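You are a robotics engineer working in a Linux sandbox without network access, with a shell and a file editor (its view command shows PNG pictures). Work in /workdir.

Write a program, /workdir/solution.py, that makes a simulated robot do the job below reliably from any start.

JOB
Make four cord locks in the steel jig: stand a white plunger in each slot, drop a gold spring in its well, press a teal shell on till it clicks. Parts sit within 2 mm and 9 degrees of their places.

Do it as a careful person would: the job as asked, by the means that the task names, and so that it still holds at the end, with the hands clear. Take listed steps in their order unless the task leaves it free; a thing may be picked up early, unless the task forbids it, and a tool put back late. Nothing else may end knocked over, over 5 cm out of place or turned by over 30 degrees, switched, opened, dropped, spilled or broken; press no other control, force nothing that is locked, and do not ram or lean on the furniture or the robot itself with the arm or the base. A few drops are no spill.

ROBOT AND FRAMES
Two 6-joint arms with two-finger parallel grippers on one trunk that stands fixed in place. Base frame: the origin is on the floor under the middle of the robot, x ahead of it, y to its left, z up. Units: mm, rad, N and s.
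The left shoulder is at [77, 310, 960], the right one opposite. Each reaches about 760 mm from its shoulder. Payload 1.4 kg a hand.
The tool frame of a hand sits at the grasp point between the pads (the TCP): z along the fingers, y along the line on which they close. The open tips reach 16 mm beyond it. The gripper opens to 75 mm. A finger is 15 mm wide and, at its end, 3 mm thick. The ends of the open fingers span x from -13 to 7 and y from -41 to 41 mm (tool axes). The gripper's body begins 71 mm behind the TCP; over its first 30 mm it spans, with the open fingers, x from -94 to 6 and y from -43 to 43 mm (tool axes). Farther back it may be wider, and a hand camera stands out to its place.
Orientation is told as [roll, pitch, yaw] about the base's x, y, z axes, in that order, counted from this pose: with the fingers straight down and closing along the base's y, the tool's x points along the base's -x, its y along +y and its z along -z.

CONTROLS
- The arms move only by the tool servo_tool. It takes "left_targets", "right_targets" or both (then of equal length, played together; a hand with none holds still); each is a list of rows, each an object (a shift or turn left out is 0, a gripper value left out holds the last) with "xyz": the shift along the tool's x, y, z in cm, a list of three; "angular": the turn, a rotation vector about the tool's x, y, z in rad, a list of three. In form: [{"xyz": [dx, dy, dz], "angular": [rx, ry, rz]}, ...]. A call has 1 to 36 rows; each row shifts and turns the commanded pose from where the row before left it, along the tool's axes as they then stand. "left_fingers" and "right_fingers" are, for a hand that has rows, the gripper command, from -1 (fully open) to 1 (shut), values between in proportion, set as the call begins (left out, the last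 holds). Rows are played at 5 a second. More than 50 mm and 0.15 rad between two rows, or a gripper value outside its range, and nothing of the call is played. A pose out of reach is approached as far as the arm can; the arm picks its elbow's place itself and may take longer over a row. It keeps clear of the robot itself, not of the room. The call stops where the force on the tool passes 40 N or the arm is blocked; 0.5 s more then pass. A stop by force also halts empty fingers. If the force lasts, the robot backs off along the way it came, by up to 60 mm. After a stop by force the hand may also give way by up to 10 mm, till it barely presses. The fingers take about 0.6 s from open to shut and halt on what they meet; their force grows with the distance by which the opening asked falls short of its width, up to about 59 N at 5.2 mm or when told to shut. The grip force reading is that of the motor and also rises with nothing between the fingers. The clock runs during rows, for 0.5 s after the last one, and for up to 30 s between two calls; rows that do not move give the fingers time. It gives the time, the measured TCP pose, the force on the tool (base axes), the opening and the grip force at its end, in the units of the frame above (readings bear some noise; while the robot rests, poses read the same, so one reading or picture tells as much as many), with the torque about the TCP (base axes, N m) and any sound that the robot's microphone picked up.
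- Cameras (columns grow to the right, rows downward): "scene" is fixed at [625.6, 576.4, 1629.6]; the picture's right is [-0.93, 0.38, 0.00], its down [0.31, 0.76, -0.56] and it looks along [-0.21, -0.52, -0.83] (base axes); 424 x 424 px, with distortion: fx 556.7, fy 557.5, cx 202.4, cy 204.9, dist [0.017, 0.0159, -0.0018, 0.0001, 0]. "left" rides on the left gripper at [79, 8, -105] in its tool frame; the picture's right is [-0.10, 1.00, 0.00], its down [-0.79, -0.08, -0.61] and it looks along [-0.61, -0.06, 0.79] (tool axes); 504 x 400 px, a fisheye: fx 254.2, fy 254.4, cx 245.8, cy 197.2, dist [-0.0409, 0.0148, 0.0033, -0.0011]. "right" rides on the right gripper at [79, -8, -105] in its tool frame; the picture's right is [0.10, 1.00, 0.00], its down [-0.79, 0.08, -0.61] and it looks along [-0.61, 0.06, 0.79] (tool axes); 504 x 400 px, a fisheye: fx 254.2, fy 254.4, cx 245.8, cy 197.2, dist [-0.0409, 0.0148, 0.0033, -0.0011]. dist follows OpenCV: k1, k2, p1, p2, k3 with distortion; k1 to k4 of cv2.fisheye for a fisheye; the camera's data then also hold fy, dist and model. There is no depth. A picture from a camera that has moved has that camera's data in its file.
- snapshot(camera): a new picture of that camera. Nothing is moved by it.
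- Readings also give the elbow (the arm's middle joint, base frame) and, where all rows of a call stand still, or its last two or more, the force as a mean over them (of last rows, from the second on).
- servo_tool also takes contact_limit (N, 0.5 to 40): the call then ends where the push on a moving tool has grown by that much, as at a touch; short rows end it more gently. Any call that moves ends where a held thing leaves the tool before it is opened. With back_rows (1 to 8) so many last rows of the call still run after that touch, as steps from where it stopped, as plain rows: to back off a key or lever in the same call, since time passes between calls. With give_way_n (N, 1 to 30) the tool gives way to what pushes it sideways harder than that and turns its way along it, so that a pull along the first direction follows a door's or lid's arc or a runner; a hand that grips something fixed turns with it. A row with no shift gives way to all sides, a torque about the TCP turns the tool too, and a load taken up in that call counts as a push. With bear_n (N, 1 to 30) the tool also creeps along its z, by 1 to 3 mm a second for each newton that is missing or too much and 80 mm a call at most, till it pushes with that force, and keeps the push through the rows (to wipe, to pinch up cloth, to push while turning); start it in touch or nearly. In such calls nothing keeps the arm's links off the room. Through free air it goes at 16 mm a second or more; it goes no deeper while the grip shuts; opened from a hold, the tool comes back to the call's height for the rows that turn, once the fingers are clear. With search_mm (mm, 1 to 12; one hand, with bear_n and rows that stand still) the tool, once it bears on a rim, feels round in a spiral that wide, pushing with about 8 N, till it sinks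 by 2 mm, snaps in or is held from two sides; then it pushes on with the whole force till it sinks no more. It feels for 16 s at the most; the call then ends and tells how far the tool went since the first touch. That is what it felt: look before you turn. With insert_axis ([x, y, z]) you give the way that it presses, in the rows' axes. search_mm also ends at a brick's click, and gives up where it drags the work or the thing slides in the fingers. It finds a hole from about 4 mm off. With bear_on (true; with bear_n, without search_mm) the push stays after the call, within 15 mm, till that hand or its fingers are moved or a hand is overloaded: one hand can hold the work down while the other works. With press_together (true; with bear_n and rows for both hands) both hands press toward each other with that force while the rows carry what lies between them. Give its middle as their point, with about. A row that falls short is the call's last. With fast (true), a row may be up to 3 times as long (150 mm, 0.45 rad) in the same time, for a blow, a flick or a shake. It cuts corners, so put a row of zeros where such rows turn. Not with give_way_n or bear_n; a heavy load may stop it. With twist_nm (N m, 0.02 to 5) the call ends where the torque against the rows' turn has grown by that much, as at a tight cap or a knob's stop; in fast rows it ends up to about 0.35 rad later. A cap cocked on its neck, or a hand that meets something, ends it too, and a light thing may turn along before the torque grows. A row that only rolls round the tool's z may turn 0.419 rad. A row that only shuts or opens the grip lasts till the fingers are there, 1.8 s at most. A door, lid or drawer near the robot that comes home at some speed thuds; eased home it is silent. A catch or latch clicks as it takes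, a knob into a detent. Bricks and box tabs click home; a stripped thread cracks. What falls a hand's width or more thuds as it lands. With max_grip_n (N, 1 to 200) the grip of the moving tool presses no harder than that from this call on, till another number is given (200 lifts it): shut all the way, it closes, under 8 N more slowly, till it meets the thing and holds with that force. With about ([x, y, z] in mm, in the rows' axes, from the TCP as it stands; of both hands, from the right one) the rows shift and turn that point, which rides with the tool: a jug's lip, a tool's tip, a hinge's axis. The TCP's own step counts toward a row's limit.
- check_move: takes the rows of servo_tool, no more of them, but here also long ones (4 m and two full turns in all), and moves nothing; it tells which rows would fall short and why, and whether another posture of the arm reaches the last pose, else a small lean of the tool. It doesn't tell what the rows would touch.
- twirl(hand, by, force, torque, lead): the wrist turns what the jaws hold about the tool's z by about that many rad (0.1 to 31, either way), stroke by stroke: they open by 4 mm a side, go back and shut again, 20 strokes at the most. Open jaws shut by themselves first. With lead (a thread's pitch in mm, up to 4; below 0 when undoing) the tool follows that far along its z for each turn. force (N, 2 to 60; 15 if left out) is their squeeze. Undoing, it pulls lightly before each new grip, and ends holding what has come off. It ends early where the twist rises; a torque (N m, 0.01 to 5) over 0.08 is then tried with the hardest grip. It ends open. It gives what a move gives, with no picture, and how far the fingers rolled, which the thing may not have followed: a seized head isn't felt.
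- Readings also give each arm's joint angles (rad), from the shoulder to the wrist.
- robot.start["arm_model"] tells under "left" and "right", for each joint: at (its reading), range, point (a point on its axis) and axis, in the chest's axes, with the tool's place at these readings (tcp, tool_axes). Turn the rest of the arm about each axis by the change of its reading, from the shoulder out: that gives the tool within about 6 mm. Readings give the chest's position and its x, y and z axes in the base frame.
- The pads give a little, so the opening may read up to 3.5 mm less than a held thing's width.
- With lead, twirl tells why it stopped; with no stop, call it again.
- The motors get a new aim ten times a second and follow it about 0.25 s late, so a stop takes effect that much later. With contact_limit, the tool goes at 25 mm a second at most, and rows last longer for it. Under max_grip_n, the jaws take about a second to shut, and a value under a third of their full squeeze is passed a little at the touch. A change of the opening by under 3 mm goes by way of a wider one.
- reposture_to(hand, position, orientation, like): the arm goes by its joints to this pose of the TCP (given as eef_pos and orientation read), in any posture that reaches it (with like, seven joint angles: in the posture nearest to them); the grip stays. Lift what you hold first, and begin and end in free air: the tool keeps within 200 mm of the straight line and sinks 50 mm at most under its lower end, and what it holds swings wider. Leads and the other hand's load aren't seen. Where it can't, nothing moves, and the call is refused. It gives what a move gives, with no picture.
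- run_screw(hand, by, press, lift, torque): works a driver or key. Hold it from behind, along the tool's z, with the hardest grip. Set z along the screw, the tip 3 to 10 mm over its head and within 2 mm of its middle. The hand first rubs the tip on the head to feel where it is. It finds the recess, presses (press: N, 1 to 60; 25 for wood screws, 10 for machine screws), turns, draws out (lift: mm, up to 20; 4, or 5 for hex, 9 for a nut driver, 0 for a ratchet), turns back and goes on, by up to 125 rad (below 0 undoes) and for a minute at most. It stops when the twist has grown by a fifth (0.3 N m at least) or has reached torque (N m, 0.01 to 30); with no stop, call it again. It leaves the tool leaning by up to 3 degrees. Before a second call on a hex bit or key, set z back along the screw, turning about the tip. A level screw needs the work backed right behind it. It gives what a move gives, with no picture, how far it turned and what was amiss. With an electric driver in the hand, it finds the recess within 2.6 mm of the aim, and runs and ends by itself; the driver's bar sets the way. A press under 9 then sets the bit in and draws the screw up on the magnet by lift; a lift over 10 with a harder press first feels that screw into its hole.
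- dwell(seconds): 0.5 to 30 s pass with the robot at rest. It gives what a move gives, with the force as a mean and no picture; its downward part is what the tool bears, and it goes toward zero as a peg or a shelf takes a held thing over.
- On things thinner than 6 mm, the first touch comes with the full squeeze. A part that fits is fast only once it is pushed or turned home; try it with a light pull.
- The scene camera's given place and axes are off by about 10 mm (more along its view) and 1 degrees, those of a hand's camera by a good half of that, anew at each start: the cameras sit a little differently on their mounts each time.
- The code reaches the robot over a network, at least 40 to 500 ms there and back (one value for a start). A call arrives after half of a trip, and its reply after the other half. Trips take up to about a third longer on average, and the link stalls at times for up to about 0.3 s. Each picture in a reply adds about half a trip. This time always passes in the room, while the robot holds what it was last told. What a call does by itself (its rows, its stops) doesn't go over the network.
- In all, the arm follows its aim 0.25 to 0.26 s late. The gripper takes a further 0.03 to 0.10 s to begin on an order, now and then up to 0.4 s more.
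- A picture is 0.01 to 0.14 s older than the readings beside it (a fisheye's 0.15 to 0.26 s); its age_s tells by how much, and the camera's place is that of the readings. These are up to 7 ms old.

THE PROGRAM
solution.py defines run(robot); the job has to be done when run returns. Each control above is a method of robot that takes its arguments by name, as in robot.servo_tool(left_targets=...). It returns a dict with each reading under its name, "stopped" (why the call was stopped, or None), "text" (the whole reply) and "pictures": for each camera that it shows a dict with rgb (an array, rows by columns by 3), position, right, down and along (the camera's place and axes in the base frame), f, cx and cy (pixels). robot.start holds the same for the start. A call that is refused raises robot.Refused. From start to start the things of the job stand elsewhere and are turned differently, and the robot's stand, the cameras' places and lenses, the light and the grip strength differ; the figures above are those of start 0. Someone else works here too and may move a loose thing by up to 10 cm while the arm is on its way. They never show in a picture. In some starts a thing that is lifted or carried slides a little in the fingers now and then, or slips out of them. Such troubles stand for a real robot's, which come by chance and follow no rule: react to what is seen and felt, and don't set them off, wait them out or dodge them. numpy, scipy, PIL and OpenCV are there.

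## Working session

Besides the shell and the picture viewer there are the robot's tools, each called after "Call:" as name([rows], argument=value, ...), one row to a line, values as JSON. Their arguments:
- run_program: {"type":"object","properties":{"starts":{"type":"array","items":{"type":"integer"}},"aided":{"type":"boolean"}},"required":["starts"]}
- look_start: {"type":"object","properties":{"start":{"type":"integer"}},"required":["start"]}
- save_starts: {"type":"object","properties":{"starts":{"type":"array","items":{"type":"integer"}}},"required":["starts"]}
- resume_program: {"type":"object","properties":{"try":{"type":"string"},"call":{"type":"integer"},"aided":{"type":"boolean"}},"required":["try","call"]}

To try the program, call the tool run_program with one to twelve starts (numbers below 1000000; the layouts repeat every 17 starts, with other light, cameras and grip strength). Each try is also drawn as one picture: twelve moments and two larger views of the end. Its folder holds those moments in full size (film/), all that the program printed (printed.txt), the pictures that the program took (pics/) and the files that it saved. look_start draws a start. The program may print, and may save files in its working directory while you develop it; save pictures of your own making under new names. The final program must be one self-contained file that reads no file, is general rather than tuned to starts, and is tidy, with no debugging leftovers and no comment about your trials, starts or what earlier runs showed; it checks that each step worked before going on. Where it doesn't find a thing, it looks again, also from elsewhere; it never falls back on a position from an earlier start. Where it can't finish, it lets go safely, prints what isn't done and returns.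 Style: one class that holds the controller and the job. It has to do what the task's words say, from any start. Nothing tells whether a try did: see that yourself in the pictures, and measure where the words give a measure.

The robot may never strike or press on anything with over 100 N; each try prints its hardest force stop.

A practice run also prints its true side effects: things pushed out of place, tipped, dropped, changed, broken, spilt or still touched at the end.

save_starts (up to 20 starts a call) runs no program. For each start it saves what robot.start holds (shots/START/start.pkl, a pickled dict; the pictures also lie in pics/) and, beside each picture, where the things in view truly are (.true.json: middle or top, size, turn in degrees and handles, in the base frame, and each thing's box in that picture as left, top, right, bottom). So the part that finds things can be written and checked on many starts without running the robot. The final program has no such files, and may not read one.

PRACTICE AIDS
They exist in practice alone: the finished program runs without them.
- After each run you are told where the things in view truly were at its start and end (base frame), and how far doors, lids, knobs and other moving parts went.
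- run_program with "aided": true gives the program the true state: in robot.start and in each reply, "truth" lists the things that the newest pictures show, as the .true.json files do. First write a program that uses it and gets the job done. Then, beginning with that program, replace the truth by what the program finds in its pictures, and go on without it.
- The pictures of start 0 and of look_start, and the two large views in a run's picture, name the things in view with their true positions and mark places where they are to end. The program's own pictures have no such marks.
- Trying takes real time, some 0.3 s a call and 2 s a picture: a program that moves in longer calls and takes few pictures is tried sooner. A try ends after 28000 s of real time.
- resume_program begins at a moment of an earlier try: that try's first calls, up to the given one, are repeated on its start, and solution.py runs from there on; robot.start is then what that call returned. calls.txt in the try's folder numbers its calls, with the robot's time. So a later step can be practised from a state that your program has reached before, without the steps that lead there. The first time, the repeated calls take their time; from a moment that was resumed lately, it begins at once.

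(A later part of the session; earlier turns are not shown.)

Call:
run_program(starts=[73,75,76,77,79,80,84,81,70,74], aided=true)

```text
start 73: the program ran to its end; ended at 585 s after 545 calls; force stops 0; side effects: none; picture: runs/021_start73/film.png
truly, at the start (base frame, mm): steel jig middle [494.0, 48.0, 750.0], turned -81.0 degrees; white plunger middle [355.0, 243.0, 762.0], turned -88.0 degrees; white plunger middle [357.0, 183.0, 762.0], turned -88.0 degrees; white plunger middle [403.0, 245.0, 762.0], turned -88.0 degrees; white plunger middle [405.0, 185.0, 762.0], turned -88.0 degrees; teal shell middle [499.0, -145.0, 763.0], turned -56.0 degrees; teal shell middle [532.0, -195.0, 763.0], turned -56.0 degrees; teal shell middle [538.0, -118.0, 763.0], turned -56.0 degrees; teal shell middle [572.0, -168.0, 763.0], turned -56.0 degrees; plunger holder middle [380.0, 214.0, 749.0], turned -88.0 degrees; spring holder middle [411.0, 71.0, 749.0], turned -105.0 degrees; lid middle [660.0, 100.0, 799.0], turned 98.0 degrees; finished teal lock middle [395.0, -120.0, 746.0], turned -78.0 degrees; lidded box for finished locks middle [660.0, 100.0, 770.0], turned 98.0 degrees; shell holder middle [535.0, -156.0, 749.0], turned -56.0 degrees
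truly, at the end (base frame, mm): steel jig middle [494.0, 48.0, 750.0], turned -81.0 degrees; white plunger middle [505.0, -20.0, 765.0], turned -81.0 degrees; white plunger middle [483.0, 116.0, 765.0], turned -81.0 degrees; white plunger middle [497.0, 25.0, 765.0], turned -82.0 degrees; teal shell middle [483.0, 116.0, 773.0], turned -81.0 degrees; teal shell middle [505.0, -20.0, 773.0], turned 99.0 degrees; teal shell middle [497.0, 25.0, 773.0], turned 98.0 degrees; teal shell middle [491.0, 71.0, 773.0], turned 99.0 degrees; plunger holder middle [380.0, 214.0, 749.0], turned -88.0 degrees; finished teal lock middle [395.0, -120.0, 746.0], turned -78.0 degrees
END stages [3, 3, 3, 3] calls 546

start 75: the program ran to its end; ended at 514 s after 511 calls; force stops 0; side effects: none; picture: runs/021_start75/film.png
truly, at the start (base frame, mm): steel jig middle [365.0, 40.0, 750.0], turned -90.0 degrees; white plunger middle [296.0, 239.0, 762.0], turned -62.0 degrees; white plunger middle [323.0, 186.0, 762.0], turned -62.0 degrees; white plunger middle [338.0, 261.0, 762.0], turned -62.0 degrees; white plunger middle [366.0, 208.0, 762.0], turned -62.0 degrees; teal shell middle [328.0, -160.0, 763.0], turned -77.0 degrees; teal shell middle [341.0, -218.0, 763.0], turned -77.0 degrees; teal shell middle [375.0, -149.0, 763.0], turned -77.0 degrees; teal shell middle [388.0, -208.0, 763.0], turned -77.0 degrees; finished teal lock middle [245.0, -120.0, 746.0], turned -78.0 degrees; shell holder middle [358.0, -184.0, 749.0], turned -77.0 degrees; plunger holder middle [331.0, 224.0, 749.0], turned -62.0 degrees; spring holder middle [274.0, 59.0, 749.0], turned -92.0 degrees; lid middle [510.0, 100.0, 799.0], turned 98.0 degrees; lidded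 box for finished locks middle [510.0, 100.0, 770.0], turned 98.0 degrees; ink pad middle [570.0, -200.0, 748.0], turned 90.0 degrees
truly, at the end (base frame, mm): steel jig middle [365.0, 40.0, 750.0], turned -90.0 degrees; white plunger middle [365.0, 17.0, 765.0], turned -90.0 degrees; gold spring middle [365.0, -29.0, 771.0], turned 90.0 degrees; white plunger middle [365.0, 109.0, 765.0], turned -90.0 degrees; gold spring middle [365.0, 62.0, 771.0], turned 161.0 degrees; white plunger middle [365.0, -29.0, 765.0], turned -90.0 degrees; gold spring middle [365.0, 109.0, 771.0], turned -138.0 degrees; white plunger middle [365.0, 63.0, 765.0], turned -90.0 degrees; gold spring middle [365.0, 17.0, 771.0], turned -50.0 degrees; teal shell middle [365.0, 109.0, 773.0], turned -90.0 degrees; teal shell middle [365.0, 17.0, 773.0], turned -90.0 degrees; teal shell middle [365.0, -29.0, 773.0], turned -90.0 degrees; teal shell middle [365.0, 63.0, 773.0], turned -90.0 degrees; plunger holder middle [331.0, 224.0, 749.0], turned -62.0 degrees; shell holder middle [358.0, -184.0, 749.0], turned -77.0 degrees; clear bag of shells middle [597.0, 408.0, 752.0]
END stages [3, 3, 3, 3] calls 512

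start 76: the program ran to its end; ended at 544 s after 519 calls; force stops 0; side effects: none; picture: runs/021_start76/film.png
truly, at the start (base frame, mm): steel jig middle [465.0, -60.0, 750.0], turned -90.0 degrees; white plunger middle [391.0, 158.0, 762.0], turned -84.0 degrees; white plunger middle [397.0, 98.0, 762.0], turned -84.0 degrees; white plunger middle [439.0, 163.0, 762.0], turned -84.0 degrees; white plunger middle [445.0, 104.0, 762.0], turned -84.0 degrees; teal shell middle [475.0, -217.0, 763.0], turned -93.0 degrees; teal shell middle [472.0, -277.0, 763.0], turned -93.0 degrees; teal shell middle [523.0, -219.0, 763.0], turned -93.0 degrees; teal shell middle [520.0, -279.0, 763.0], turned -93.0 degrees; finished teal lock middle [345.0, -220.0, 746.0], turned -78.0 degrees; narrow yellow prong middle [318.0, 513.0, 745.0], turned -94.0 degrees; shell holder middle [497.0, -248.0, 749.0], turned -93.0 degrees; spring holder middle [340.0, -28.0, 749.0], turned -121.0 degrees; plunger holder middle [418.0, 131.0, 749.0], turned -84.0 degrees; lid middle [610.0, 0.0, 799.0], turned 98.0 degrees; lidded box for finished locks middle [610.0, 0.0, 770.0], turned 98.0 degrees
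truly, at the end (base frame, mm): steel jig middle [465.0, -60.0, 750.0], turned -90.0 degrees; white plunger middle [465.0, -37.0, 765.0], turned -90.0 degrees; white plunger middle [465.0, -129.0, 765.0], turned -91.0 degrees; white plunger middle [465.0, 9.0, 765.0], turned -91.0 degrees; white plunger middle [465.0, -83.0, 765.0], turned -90.0 degrees; gold spring middle [465.0, 9.0, 771.0], turned -55.0 degrees; teal shell middle [465.0, 9.0, 773.0], turned -91.0 degrees; teal shell middle [465.0, -83.0, 773.0], turned -91.0 degrees; teal shell middle [465.0, -129.0, 773.0], turned -91.0 degrees; teal shell middle [465.0, -37.0, 773.0], turned -91.0 degrees; narrow yellow prong middle [318.0, 513.0, 745.0], turned -94.0 degrees; finished teal lock middle [345.0, -220.0, 746.0], turned -78.0 degrees; shell holder middle [497.0, -248.0, 749.0], turned -92.0 degrees; plunger holder middle [418.0, 130.0, 749.0], turned -84.0 degrees
END stages [3, 3, 3, 3] calls 520

start 77: the program ran to its end; ended at 562 s after 516 calls; force stops 0; side effects: none; picture: runs/021_start77/film.png
truly, at the start (base frame, mm): steel jig middle [365.0, 40.0, 750.0], turned -90.0 degrees; white plunger middle [240.0, 231.0, 762.0], turned -96.0 degrees; white plunger middle [235.0, 171.0, 762.0], turned -96.0 degrees; white plunger middle [288.0, 226.0, 762.0], turned -96.0 degrees; white plunger middle [282.0, 166.0, 762.0], turned -96.0 degrees; teal shell middle [338.0, -139.0, 763.0], turned -107.0 degrees; teal shell middle [320.0, -196.0, 763.0], turned -107.0 degrees; teal shell middle [384.0, -154.0, 763.0], turned -107.0 degrees; teal shell middle [366.0, -211.0, 763.0], turned -107.0 degrees; shell holder middle [352.0, -175.0, 749.0], turned -107.0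 degrees; spring holder middle [282.0, 50.0, 749.0], turned -76.0 degrees; plunger holder middle [261.0, 199.0, 749.0], turned -96.0 degrees; finished teal lock middle [245.0, -120.0, 746.0], turned -78.0 degrees; lid middle [510.0, 100.0, 799.0], turned 98.0 degrees; lidded box for finished locks middle [510.0, 100.0, 770.0], turned 98.0 degrees; ink pad middle [570.0, -200.0, 748.0], turned 90.0 degrees
truly, at the end (base frame, mm): steel jig middle [365.0, 40.0, 750.0], turned -90.0 degrees; white plunger middle [365.0, 17.0, 765.0], turned -90.0 degrees; white plunger middle [365.0, 63.0, 765.0], turned -90.0 degrees; gold spring middle [365.0, 63.0, 771.0], turned 153.0 degrees; white plunger middle [365.0, -29.0, 765.0], turned -90.0 degrees; gold spring middle [366.0, -29.0, 771.0], turned -128.0 degrees; white plunger middle [365.0, 109.0, 765.0], turned -90.0 degrees; gold spring middle [365.0, 17.0, 771.0], turned -60.0 degrees; teal shell middle [365.0, 109.0, 773.0], turned -90.0 degrees; teal shell middle [365.0, 17.0, 773.0], turned -90.0 degrees; teal shell middle [365.0, -29.0, 773.0], turned -90.0 degrees; teal shell middle [365.0, 63.0, 773.0], turned -90.0 degrees; plunger holder middle [261.0, 199.0, 749.0], turned -96.0 degrees; shell holder middle [352.0, -175.0, 749.0], turned -107.0 degrees; finished teal lock middle [245.0, -120.0, 746.0], turned -78.0 degrees; clear bag of shells middle [597.0, 408.0, 752.0]
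END stages [3, 3, 3, 3] calls 517

start 79: the program ran to its end; ended at 699 s after 565 calls; force stops 0; side effects: none; picture: runs/021_start79/film.png
truly, at the start (base frame, mm): steel jig middle [515.0, -60.0, 750.0], turned -90.0 degrees; white plunger middle [453.0, 138.0, 762.0], turned -72.0 degrees; white plunger middle [472.0, 81.0, 762.0], turned -72.0 degrees; white plunger middle [499.0, 153.0, 762.0], turned -72.0 degrees; white plunger middle [518.0, 96.0, 762.0], turned -72.0 degrees; teal shell middle [558.0, -228.0, 763.0], turned -111.0 degrees; teal shell middle [537.0, -284.0, 763.0], turned -111.0 degrees; teal shell middle [603.0, -245.0, 763.0], turned -111.0 degrees; teal shell middle [582.0, -301.0, 763.0], turned -111.0 degrees; finished teal lock middle [395.0, -220.0, 746.0], turned -78.0 degrees; narrow yellow prong middle [368.0, 513.0, 745.0], turned -94.0 degrees; spring holder middle [426.0, -114.0, 749.0], turned -108.0 degrees; shell holder middle [570.0, -264.0, 749.0], turned -111.0 degrees; plunger holder middle [485.0, 117.0, 749.0], turned -72.0 degrees; lid middle [660.0, 0.0, 799.0], turned 98.0 degrees; lidded box for finished locks middle [660.0, 0.0, 770.0], turned 98.0 degrees
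truly, at the end (base frame, mm): steel jig middle [515.0, -60.0, 750.0], turned -90.0 degrees; white plunger middle [515.0, -129.0, 765.0], turned -89.0 degrees; gold spring middle [515.0, 9.0, 771.0], turned 90.0 degrees; white plunger middle [515.0, -83.0, 765.0], turned -90.0 degrees; gold spring middle [515.0, -37.0, 771.0], turned 154.0 degrees; white plunger middle [515.0, 9.0, 765.0], turned -90.0 degrees; gold spring middle [515.0, -83.0, 771.0], turned -120.0 degrees; white plunger middle [515.0, -37.0, 765.0], turned -89.0 degrees; gold spring middle [515.0, -129.0, 771.0], turned -109.0 degrees; teal shell middle [515.0, -83.0, 773.0], turned -89.0 degrees; teal shell middle [515.0, -129.0, 773.0], turned -89.0 degrees; teal shell middle [515.0, 9.0, 773.0], turned -89.0 degrees; teal shell middle [515.0, -37.0, 773.0], turned -89.0 degrees; narrow yellow prong middle [368.0, 513.0, 745.0], turned -94.0 degrees; finished teal lock middle [395.0, -220.0, 746.0], turned -78.0 degrees; shell holder middle [571.0, -264.0, 749.0], turned -110.0 degrees
END stages [3, 3, 3, 3] calls 566

start 80: the program ran to its end; ended at 569 s after 519 calls; force stops 1, the hardest at 40 N; side effects: none; picture: runs/021_start80/film.png
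truly, at the start (base frame, mm): steel jig middle [415.0, 90.0, 750.0], turned -90.0 degrees; white plunger middle [320.0, 319.0, 762.0], turned -106.0 degrees; white plunger middle [304.0, 261.0, 762.0], turned -106.0 degrees; white plunger middle [366.0, 306.0, 762.0], turned -106.0 degrees; white plunger middle [350.0, 248.0, 762.0], turned -106.0 degrees; teal shell middle [447.0, -99.0, 763.0], turned -79.0 degrees; teal shell middle [459.0, -157.0, 763.0], turned -79.0 degrees; teal shell middle [494.0, -89.0, 763.0], turned -79.0 degrees; teal shell middle [506.0, -148.0, 763.0], turned -79.0 degrees; plunger holder middle [335.0, 283.0, 749.0], turned -106.0 degrees; spring holder middle [342.0, 117.0, 749.0], turned -79.0 degrees; lid middle [560.0, 150.0, 799.0], turned 98.0 degrees; finished teal lock middle [295.0, -70.0, 746.0], turned -78.0 degrees; lidded box for finished locks middle [560.0, 150.0, 770.0], turned 98.0 degrees; shell holder middle [477.0, -123.0, 749.0], turned -79.0 degrees; clear bag of shells middle [647.0, 458.0, 752.0]
truly, at the end (base frame, mm): steel jig middle [415.0, 90.0, 750.0], turned -90.0 degrees; white plunger middle [415.0, 159.0, 765.0], turned 90.0 degrees; white plunger middle [415.0, 67.0, 765.0], turned 90.0 degrees; white plunger middle [415.0, 113.0, 765.0], turned 90.0 degrees; white plunger middle [415.0, 21.0, 765.0], turned 90.0 degrees; teal shell middle [415.0, 159.0, 773.0], turned -89.0 degrees; teal shell middle [415.0, 67.0, 773.0], turned -91.0 degrees; teal shell middle [415.0, 113.0, 773.0], turned -91.0 degrees; teal shell middle [415.0, 21.0, 773.0], turned -91.0 degrees; plunger holder middle [335.0, 283.0, 749.0], turned -106.0 degrees; narrow yellow prong middle [267.0, 663.0, 745.0], turned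 -94.0 degrees; spring holder middle [341.0, 117.0, 749.0], turned -80.0 degrees; clear bag of shells middle [647.0, 458.0, 752.0]; lid middle [560.0, 150.0, 799.0], turned 98.0 degrees
END stages [3, 3, 3, 3] calls 520

start 84: the program ran to its end; ended at 677 s after 545 calls; force stops 0; side effects: none; picture: runs/021_start84/film.png
truly, at the start (base frame, mm): steel jig middle [515.0, -10.0, 750.0], turned -90.0 degrees; white plunger middle [392.0, 215.0, 762.0], turned -113.0 degrees; white plunger middle [369.0, 160.0, 762.0], turned -113.0 degrees; white plunger middle [437.0, 197.0, 762.0], turned -113.0 degrees; white plunger middle [414.0, 141.0, 762.0], turned -113.0 degrees; teal shell middle [484.0, -205.0, 763.0], turned -66.0 degrees; teal shell middle [509.0, -260.0, 763.0], turned -66.0 degrees; teal shell middle [527.0, -185.0, 763.0], turned -66.0 degrees; teal shell middle [552.0, -240.0, 763.0], turned -66.0 degrees; finished teal lock middle [395.0, -170.0, 746.0], turned -78.0 degrees; plunger holder middle [403.0, 178.0, 749.0], turned -113.0 degrees; spring holder middle [395.0, 9.0, 749.0], turned -69.0 degrees; shell holder middle [518.0, -223.0, 749.0], turned -66.0 degrees; lid middle [660.0, 50.0, 799.0], turned 98.0 degrees; lidded box for finished locks middle [660.0, 50.0, 770.0], turned 98.0 degrees
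truly, at the end (base frame, mm): steel jig middle [515.0, -10.0, 750.0], turned -90.0 degrees; white plunger middle [515.0, 13.0, 765.0], turned 90.0 degrees; white plunger middle [515.0, -79.0, 765.0], turned -90.0 degrees; white plunger middle [515.0, 59.0, 765.0], turned 90.0 degrees; gold spring middle [515.0, 60.0, 771.0], turned -148.0 degrees; white plunger middle [515.0, -33.0, 765.0], turned -90.0 degrees; gold spring middle [515.0, -79.0, 771.0], turned -10.0 degrees; teal shell middle [515.0, -33.0, 773.0], turned 90.0 degrees; teal shell middle [515.0, 59.0, 773.0], turned 90.0 degrees; teal shell middle [515.0, -79.0, 773.0], turned 89.0 degrees; teal shell middle [515.0, 13.0, 773.0], turned 90.0 degrees; plunger holder middle [403.0, 178.0, 749.0], turned -113.0 degrees; finished teal lock middle [395.0, -170.0, 746.0], turned -78.0 degrees; shell holder middle [519.0, -222.0, 749.0], turned -66.0 degrees
END stages [3, 3, 3, 3] calls 546

start 81: the program ran to its end; ended at 549 s after 514 calls; force stops 0; side effects: none; picture: runs/021_start81/film.png
truly, at the start (base frame, mm): steel jig middle [249.0, 287.0, 750.0], turned -101.0 degrees; white plunger middle [355.0, 230.0, 762.0], turned -96.0 degrees; white plunger middle [349.0, 170.0, 762.0], turned -96.0 degrees; white plunger middle [403.0, 225.0, 762.0], turned -96.0 degrees; white plunger middle [396.0, 165.0, 762.0], turned -96.0 degrees; teal shell middle [319.0, -100.0, 763.0], turned -64.0 degrees; teal shell middle [345.0, -154.0, 763.0], turned -64.0 degrees; teal shell middle [362.0, -79.0, 763.0], turned -64.0 degrees; teal shell middle [388.0, -133.0, 763.0], turned -64.0 degrees; plunger holder middle [376.0, 198.0, 749.0], turned -96.0 degrees; finished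 teal lock middle [245.0, -120.0, 746.0], turned -78.0 degrees; spring holder middle [252.0, 54.0, 749.0], turned -69.0 degrees; shell holder middle [354.0, -117.0, 749.0], turned -64.0 degrees; lid middle [510.0, 100.0, 799.0], turned 98.0 degrees; lidded box for finished locks middle [510.0, 100.0, 770.0], turned 98.0 degrees; clear bag of shells middle [597.0, 408.0, 752.0]
truly, at the end (base frame, mm): steel jig middle [249.0, 287.0, 750.0], turned -101.0 degrees; white plunger middle [235.0, 219.0, 765.0], turned -101.0 degrees; white plunger middle [244.0, 264.0, 765.0], turned -101.0 degrees; white plunger middle [263.0, 354.0, 765.0], turned 79.0 degrees; white plunger middle [254.0, 309.0, 765.0], turned 79.0 degrees; teal shell middle [244.0, 264.0, 773.0], turned -100.0 degrees; teal shell middle [235.0, 219.0, 773.0], turned -101.0 degrees; teal shell middle [254.0, 309.0, 773.0], turned 79.0 degrees; teal shell middle [263.0, 354.0, 773.0], turned 79.0 degrees; plunger holder middle [375.0, 198.0, 749.0], turned -96.0 degrees; clear bag of shells middle [597.0, 408.0, 752.0]; finished teal lock middle [245.0, -120.0, 746.0], turned -78.0 degrees; shell holder middle [354.0, -117.0, 749.0], turned -65.0 degrees; cord lock shell middle [654.0, 513.0, 743.0], turned 48.0 degrees; cord lock shell middle [663.0, 490.0, 743.0], turned 175.0 degrees; cord lock shell middle [668.0, 472.0, 743.0], turned 143.0 degrees
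END stages [3, 3, 3, 3] calls 515

start 70: the program ran to its end; ended at 663 s after 518 calls; force stops 0; side effects: none; picture: runs/021_start70/film.png
truly, at the start (base frame, mm): steel jig middle [415.0, -10.0, 750.0], turned -90.0 degrees; white plunger middle [352.0, 188.0, 762.0], turned -85.0 degrees; white plunger middle [358.0, 129.0, 762.0], turned -85.0 degrees; white plunger middle [400.0, 193.0, 762.0], turned -85.0 degrees; white plunger middle [406.0, 133.0, 762.0], turned -85.0 degrees; teal shell middle [405.0, -207.0, 763.0], turned -73.0 degrees; teal shell middle [423.0, -265.0, 763.0], turned -73.0 degrees; teal shell middle [451.0, -193.0, 763.0], turned -73.0 degrees; teal shell middle [469.0, -251.0, 763.0], turned -73.0 degrees; finished teal lock middle [295.0, -170.0, 746.0], turned -78.0 degrees; shell holder middle [437.0, -229.0, 749.0], turned -73.0 degrees; spring holder middle [328.0, 15.0, 749.0], turned -64.0 degrees; plunger holder middle [379.0, 161.0, 749.0], turned -85.0 degrees; lid middle [560.0, 50.0, 799.0], turned 98.0 degrees; lidded box for finished locks middle [560.0, 50.0, 770.0], turned 98.0 degrees; ink pad middle [620.0, -250.0, 748.0], turned 90.0 degrees
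truly, at the end (base frame, mm): steel jig middle [415.0, -10.0, 750.0], turned -90.0 degrees; white plunger middle [415.0, 13.0, 765.0], turned -90.0 degrees; white plunger middle [415.0, -79.0, 765.0], turned -90.0 degrees; gold spring middle [415.0, 14.0, 771.0], turned 153.0 degrees; white plunger middle [415.0, -33.0, 765.0], turned -90.0 degrees; gold spring middle [415.0, -33.0, 771.0], turned -98.0 degrees; white plunger middle [415.0, 59.0, 765.0], turned -90.0 degrees; gold spring middle [415.0, 59.0, 771.0], turned -13.0 degrees; teal shell middle [415.0, -33.0, 773.0], turned 89.0 degrees; teal shell middle [415.0, 59.0, 773.0], turned 90.0 degrees; teal shell middle [415.0, 13.0, 773.0], turned -90.0 degrees; teal shell middle [415.0, -79.0, 773.0], turned 90.0 degrees; shell holder middle [437.0, -229.0, 749.0], turned -73.0 degrees; finished teal lock middle [295.0, -170.0, 746.0], turned -78.0 degrees; plunger holder middle [379.0, 161.0, 749.0], turned -85.0 degrees
END stages [3, 3, 3, 3] calls 519

start 74: the program ran to its end; ended at 5372 s after 3358 calls; force stops 0; side effects: none; picture: runs/021_start74/film.png
truly, at the start (base frame, mm): steel jig middle [570.0, -79.0, 750.0], turned -176.0 degrees; white plunger middle [441.0, 219.0, 762.0], turned -77.0 degrees; white plunger middle [455.0, 161.0, 762.0], turned -77.0 degrees; white plunger middle [488.0, 230.0, 762.0], turned -77.0 degrees; white plunger middle [502.0, 172.0, 762.0], turned -77.0 degrees; teal shell middle [555.0, -186.0, 763.0], turned -94.0 degrees; teal shell middle [550.0, -246.0, 763.0], turned -94.0 degrees; teal shell middle [603.0, -190.0, 763.0], turned -94.0 degrees; teal shell middle [598.0, -250.0, 763.0], turned -94.0 degrees; finished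 teal lock middle [395.0, -170.0, 746.0], turned -78.0 degrees; narrow yellow prong middle [368.0, 563.0, 745.0], turned -94.0 degrees; shell holder middle [576.0, -218.0, 749.0], turned -94.0 degrees; spring holder middle [385.0, -7.0, 749.0], turned -113.0 degrees; plunger holder middle [472.0, 196.0, 749.0], turned -77.0 degrees; ink pad middle [720.0, -250.0, 748.0], turned 90.0 degrees
truly, at the end (base frame, mm): steel jig middle [571.0, -78.0, 750.0], turned -177.0 degrees; white plunger middle [500.0, -38.0, 743.0], turned 5.0 degrees; white plunger middle [641.0, -74.0, 765.0], turned -177.0 degrees; white plunger middle [595.0, -76.0, 765.0], turned -177.0 degrees; gold spring middle [511.0, -19.0, 742.0], turned -16.0 degrees; white plunger middle [549.0, -79.0, 765.0], turned 3.0 degrees; teal shell middle [595.0, -76.0, 773.0], turned -176.0 degrees; teal shell middle [641.0, -74.0, 773.0], turned 4.0 degrees; teal shell middle [444.0, -170.0, 752.0], turned 26.0 degrees; teal shell middle [549.0, -79.0, 773.0], turned -177.0 degrees; narrow yellow prong middle [368.0, 563.0, 745.0], turned -94.0 degrees; finished teal lock middle [395.0, -170.0, 746.0], turned -78.0 degrees; plunger holder middle [470.0, 195.0, 749.0], turned -78.0 degrees
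END stages [2, 3, 3, 3] calls 3359
```

```bash
cd /workdir; for d in runs/021_*; do echo == $d $(grep -c '^!!! Setback' $d/dev.txt); [ $d != runs/021_start74 ] && grep '^!!!' $d/dev.txt | grep -v 'FOLLOW\|SETTLE' | cut -c1-200; done; grep '^!!!\|^PLAN\|^SEEN' runs/021_start74/dev.txt | grep -v 'FOLLOW\|SETTLE' | cut -c1-210 | head -60
```

```text
== runs/021_start70 0
== runs/021_start73 0
== runs/021_start74 20
== runs/021_start75 0
== runs/021_start76 0
== runs/021_start77 0
== runs/021_start79 0
== runs/021_start80 0
== runs/021_start81 0
== runs/021_start84 0
PLAN plunger 2 left end=False tilt=0.17 up=0.17 op=17.0 low=False cost=0.04 slot None (array([379.01,  80.71, 766.25]), np.float64(-0.62)) 2.5s
!!! INSPECT plunger [378.  80. 737.] 100.0 [53, 57, 61, 65] score 1.82 [379.5  88.5 751.1] ang [145.  -0.  -0.] tilt 0 TRUE [([380.0, 87.0, 749.0], 145.0, 0)] 4s
PLAN plunger None right end=False tilt=0.44 up=0.44 op=17.0 low=False cost=0.18 slot 2 0.0 1.4s
PLAN plunger 0 left end=False tilt=0.84 up=0.84 op=17.0 low=False cost=0.92 slot 1 0.0 0.4s
PLAN plunger 1 right end=False tilt=0.84 up=0.84 op=17.0 low=False cost=1.00 slot 3 0.0 0.3s
PLAN plunger 3 left end=False tilt=0.68 up=0.68 op=17.0 low=False cost=0.55 slot 0 0.0 0.1s
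PLAN spring 3 right end=False tilt=0.61 up=0.61 op=15.0 low=False cost=0.40 slot 3 0.0 1.5s
SEEN spring 268 0.51 [0.] [640.2 -73.9 771.3] ang [ 3.  7. -9.] tilt 11 TRUE [([639.0, -74.0, 771.0], 45.0, 0), ([638.0, -75.0, 779.0], 48.0, 0)]
PLAN spring 0 right end=False tilt=0.44 up=0.44 op=15.0 low=False cost=0.15 slot 2 0.0 1.1s
SEEN spring 307 0.57 [0.] [593.9 -77.1 770.6] ang [ 3.  1. -8.] tilt 8 TRUE [([593.0, -77.0, 771.0], -87.0, 0), ([592.0, -77.0, 780.0], -101.0, 0)]
PLAN spring 2 right end=False tilt=0.35 up=0.35 op=15.0 low=False cost=0.07 slot 1 0.7853981633974483 0.7s
SEEN spring 344 0.81 [0.08] [547.  -81.4 772.9] ang [ 2. 11. -2.] tilt 11 TRUE [([547.0, -81.0, 771.0], 123.0, 0), ([547.0, -81.0, 778.0], 113.0, 0)]
PLAN spring 1 right end=False tilt=0.17 up=0.17 op=15.0 low=False cost=0.01 slot 0 0.7853981633974483 0.4s
SEEN spring 383 0.85 [] [500.5 -84.4 772.9] ang [ 3. 10. -2.] tilt 10 TRUE [([501.0, -84.0, 771.0], -120.0, 0), ([501.0, -84.0, 779.0], -127.0, 0)]
PLAN shell 2 right end=True tilt=0.44 up=0.44 op=46.0 low=False cost=0.45 slot None (array([455.44, -19.16, 770.43]), np.float64(-0.18)) 1.8s
!!! Setback: the fingers closed to 0.0 mm on a shell.
!!! INSPECT shell [ 608. -206.  763.] 100.0 [404, 408] score 1.04 [ 582.7 -248.6  771. ] ang [-91.  -1.   9.] tilt 9 TRUE [([598.0, -250.0, 763.0], -94.0, 0), ([550.0, -246.0, 763.0], -94.0, 0)] 2s
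!!! INSPECT shell [ 587. -265.  771.] 20.0 [412, 416] score 1.16 [ 585.2 -248.7  767.9] ang [-93.   1.   8.] tilt 8 TRUE [([598.0, -250.0, 763.0], -94.0, 0), ([550.0, -246.0, 763.0], -94.0, 0)] 2s
PLAN shell None right end=True tilt=0.35 up=0.35 op=46.0 low=False cost=0.53 slot 0 1.5707963267948966 0.5s
!!! Setback: the fingers closed to 0.0 mm on a shell.
!!! INSPECT shell [ 588. -264.  770.] 100.0 [438, 442] score 1.16 [ 544.5 -179.4  764. ] ang [-122.   34. -113.] tilt 109 TRUE [([555.0, -186.0, 763.0], -94.0, 0)] 3s
!!! INSPECT shell [ 551. -194.  765.] 20.0 [446, 450, 454, 458] score 0.94 [ 543.2 -186.   766.8] ang [ 84.   8. -18.] tilt 20 TRUE [([555.0, -186.0, 763.0], -94.0, 0)] 4s
PLAN shell None right end=True tilt=0.26 up=0.26 op=46.0 low=False cost=0.46 slot 0 1.5707963267948966 0.6s
!!! Setback: the fingers closed to 0.0 mm on a shell.
!!! INSPECT shell [ 547. -197.  771.] 100.0 [481, 485, 489, 493] score 1.15 [ 587.2 -188.8  765. ] ang [ 82. -37. -16.] tilt 40 TRUE [([600.0, -190.0, 763.0], -94.0, 32), ([555.0, -186.0, 763.0], -95.0, 0)] 5s
!!! INSPECT shell [ 594. -204.  766.] 20.0 [497, 501] score 1.18 [ 588.3 -188.1  751. ] ang [ 86. -37. 179.] tilt 143 TRUE [([600.0, -190.0, 763.0], -94.0, 32), ([555.0, -186.0, 763.0], -95.0, 0)] 2s
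!!! Setback: no way is found to bring a shell to the jig.
!!! INSPECT shell [ 595. -204.  752.] 100.0 [505, 509] score 1.22 [ 541.  -185.3  763.8] ang [  88.  -31. -166.] tilt 146 TRUE [([555.0, -186.0, 763.0], -95.0, 0)] 3s
!!! INSPECT shell [ 548. -200.  765.] 20.0 [513, 517, 521, 525] score 0.83 [ 542.4 -184.4  767.1] ang [ 86.  10. -21.] tilt 23 TRUE [([555.0, -186.0, 763.0], -95.0, 0)] 4s
PLAN shell None right end=True tilt=0.26 up=0.26 op=46.0 low=False cost=0.42 slot 0 1.5707963267948966 0.5s
!!! Setback: the fingers closed to 0.1 mm on a shell.
!!! INSPECT shell [ 545. -199.  772.] 100.0 [548, 552, 556, 560] score 0.98 [ 538.1 -244.9  765.9] ang [-95.  -4.  -5.] tilt 6 TRUE [([550.0, -246.0, 763.0], -94.0, 0)] 5s
!!! INSPECT shell [ 543. -259.  767.] 20.0 [564, 568, 572, 576] score 0.96 [ 542.1 -247.   760.4] ang [-91.  60. 171.] tilt 119 TRUE [([550.0, -246.0, 763.0], -94.0, 0)] 4s
PLAN shell None right end=True tilt=0.68 up=2.76 op=46.0 low=True cost=0.89 slot None (array([497.41, -22.3 , 761.84]), np.float64(1.37)) 1.4s
!!! INSPECT shell [496. -23. 754.] 100.0 [620, 624] score 1.55 [500.8  -6.7 745.4] ang [ -28.   67. -141.] tilt 107 TRUE [([500.0, -8.0, 746.0], -9.0, 90)] 3s
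PLAN shell None left end=True tilt=0.68 up=-0.89 op=46.0 low=True cost=1.06 slot None (array([566.02, 106.35, 759.06]), np.float64(0.74)) 2.0s
!!! INSPECT shell [578. 118. 745.] 100.0 [666, 670] score 1.67 [567.2 118.5 744.6] ang [-138.   85. -109.] tilt 92 TRUE [([566.0, 120.0, 746.0], 111.0, 90)] 2s
PLAN shell None left end=True tilt=0.84 up=2.41 op=39.0 low=True cost=2.03 slot None (array([ 450.67, -169.01,  758.33]), np.float64(-1.63)) 1.8s
!!! INSPECT shell [ 452. -168.  749.] 100.0 [714, 718, 722, 726] score 1.39 [ 458.2 -173.4  746. ] ang [144. 103.  34.] tilt 101 TRUE [([458.0, -173.0, 746.0], -4.0, 90)] 5s
PLAN shell None right end=True tilt=-0.35 up=1.22 op=46.0 low=True cost=0.89 slot None (array([ 489.44, -153.35,  759.45]), np.float64(-1.74)) 1.9s
!!! INSPECT shell [ 493. -137.  747.] 100.0 [769, 773, 777, 781] score 1.36 [ 495.5 -138.1  745.5] ang [  2.  82. 166.] tilt 98 TRUE [([495.0, -138.0, 746.0], 169.0, 90)] 6s
PLAN shell None right end=True tilt=0.0 up=1.57 op=46.0 low=False cost=0.64 slot None (array([469.7 , -40.95, 760.21]), np.float64(1.26)) 2.0s
!!! INSPECT shell [467. -51. 749.] 100.0 [816, 820, 824, 828] score 1.49 [472.4 -27.9 745.1] ang [ -44.   79. -151.] tilt 99 TRUE [([472.0, -28.0, 746.0], 163.0, 90)] 6s
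PLAN shell None left end=True tilt=-0.58 up=0.99 op=46.0 low=True cost=1.76 slot None (array([489.72,  74.73, 760.85]), np.float64(-0.43)) 3.0s
!!! INSPECT shell [503.  69. 741.] 100.0 [870, 874, 878, 882] score 1.20 [502.4  78.7 753.3] ang [63. -3. 12.] tilt 12 TRUE [([503.0, 81.0, 752.0], 66.0, 0)] 4s
PLAN shell None right end=False tilt=0.61 up=0.61 op=22.0 low=False cost=0.42 slot 3 0.0 1.1s
SEEN shell 927 1.24 [0.] [637.4 -74.7 772.6] ang [4. 0. 3.] tilt 3 TRUE [([639.0, -74.0, 773.0], 4.0, 0), ([639.0, -74.0, 774.0], 4.0, 1)]
PLAN shell 0 right end=True tilt=0.35 up=0.35 op=46.0 low=False cost=0.38 slot 0 1.5707963267948966 0.4s
!!! Setback: the shell fixture is not where it was.
PLAN shell 0 right end=True tilt=0.35 up=0.35 op=46.0 low=False cost=0.40 slot 0 1.5707963267948966 0.4s
!!! Setback: the shell fixture is not where it was.
PLAN shell 3 right end=False tilt=0.53 up=0.53 op=22.0 low=False cost=0.53 slot 2 0.0 0.4s
SEEN shell 1008 1.13 [0.06] [592.4 -76.2 773.1] ang [6. 2. 1.] tilt 2 TRUE [([593.0, -77.0, 773.0], -176.0, 0), ([593.0, -77.0, 774.0], -176.0, 1)]
PLAN shell 0 right end=True tilt=0.35 up=0.35 op=46.0 low=False cost=0.37 slot 0 1.5707963267948966 0.3s
!!! Setback: the fingers closed to 0.0 mm on a shell.
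!!! INSPECT shell [ 590. -263.  765.] 100.0 [1029, 1033] score 1.49 [ 597.5 -250.5  764.8] ang [-94.   2.   2.] tilt 2 TRUE [([598.0, -251.0, 763.0], -96.0, 0)] 2s
!!! ADOPTED [2, 2, 3, 3] {'plunger': [], 'spring': [], 'shell': [1, 0]}
PLAN shell 0 right end=True tilt=0.35 up=0.35 op=46.0 low=False cost=0.54 slot 0 1.5707963267948966 0.2s
!!! Setback: the fingers closed to 0.0 mm on a shell.
!!! INSPECT shell [ 591. -264.  765.] 100.0 [1056, 1060] score 1.70 [ 600.2 -249.7  764.5] ang [-94. -14.   4.] tilt 15 TRUE [([601.0, -250.0, 763.0], -95.0, 33)] 3s
```

```bash
cd /workdir; grep -n -B14 -A8 -i 'force' runs/021_start80/dev.txt | cut -c1-220 | head -50
```

```text
63-    59 l t 83.9 [413.7, 56.6, 822.9] F [-0.7, 0.5, -0.1] op 14.0 0.0  
64-    60 l t 85.3 [413.0, 57.4, 866.6] F [0.4, -0.5, -1.8] op 14.0 0.0  
65-    61 l t 92.1 [318.8, 319.5, 868.1] F [1.2, 0.2, -0.1] op 17.1 0.0  
66-  look 62 l plunger plu:0.99/1.3 jig:0.96/1.1 0.1s 
67-    63 l t 94.3 [320.8, 320.8, 798.3] F [0.1, -0.4, 0.7] op 17.1 0.0  
68-  look 64 l plunger plu:0.82/0.8,0.82/0.8,0.82/0.8,0.82/0.8,0.82/0.8 jig:0.95/0.4 0.2s 
69-    65 l t 95.7 [319.3, 320.9, 789.8] F [-0.2, -0.3, 1.2] op 17.1 0.0  
70-    66 l t 96.5 [320.4, 321.0, 786.8] F [-0.3, -0.3, 1.0] op 17.1 0.0  
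71-    67 l t 97.3 [319.3, 320.9, 784.4] F [0.5, 0.4, -0.1] op 17.1 0.1  
72-    68 l t 98.1 [320.0, 321.3, 782.3] F [-1.1, -0.7, 1.3] op 17.1 0.1  
73-  look 69 l plunger plu:0.99/0.9 0.0s 
74-    70 l t 99.0 [320.8, 321.1, 779.7] F [-0.6, -0.2, 0.9] op 17.1 0.0  
75-    71 l t 99.8 [320.3, 321.5, 778.4] F [0.5, 0.2, 1.7] op 17.1 0.0  
76-    72 l t 100.8 [320.3, 321.3, 778.5] F [0.6, -0.2, -0.3] op 8.5 0.1  
77:    73 l t 101.6 [319.7, 321.5, 779.9] F [-0.9, 0.9, 8.6] op 5.1 58.2 stopped in row 1 (left hand): the force on the tool passed its limit at 40 N (the readings are from after the stop); the commanded pose is now the 
78-  look 74 l plunger plu:0.97/1.0 0.0s 
79-    75 l t 103.3 [319.8, 321.6, 792.0] F [0.0, 0.8, -0.8] op 5.9 8.7  
80-  look 76 l plunger plu:0.99/0.7 0.0s foot [29.8  25.34  6.06] ERR plunger [-0.65  1.06 -2.44] true [320.0, 319.0, 776.0] -105.0 1
81-    77 l t 104.5 [320.4, 320.9, 817.0] F [-0.1, 0.3, -0.5] op 5.9 9.3  
82-    78 l t 105.9 [319.9, 320.2, 865.4] F [-0.2, 0.1, -1.8] op 5.9 9.1  
83-    79 l t 112.7 [414.8, 152.0, 869.3] F [-0.7, 0.9, -0.7] op 5.9 9.3  
84-  look 80 l jig jig:0.98/1.1 spr:0.96/0.5 plu:0.98/0.9 0.1s foot [70.42 -0.34 79.37] ERR plunger [ 0.7   1.28 -3.53] true [414.0, 161.0, 853.0] 92.0 1
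85-    81 l t 114.8 [415.5, 150.6, 809.6] F [-0.7, 0.2, 0.4] op 5.9 9.5  
```

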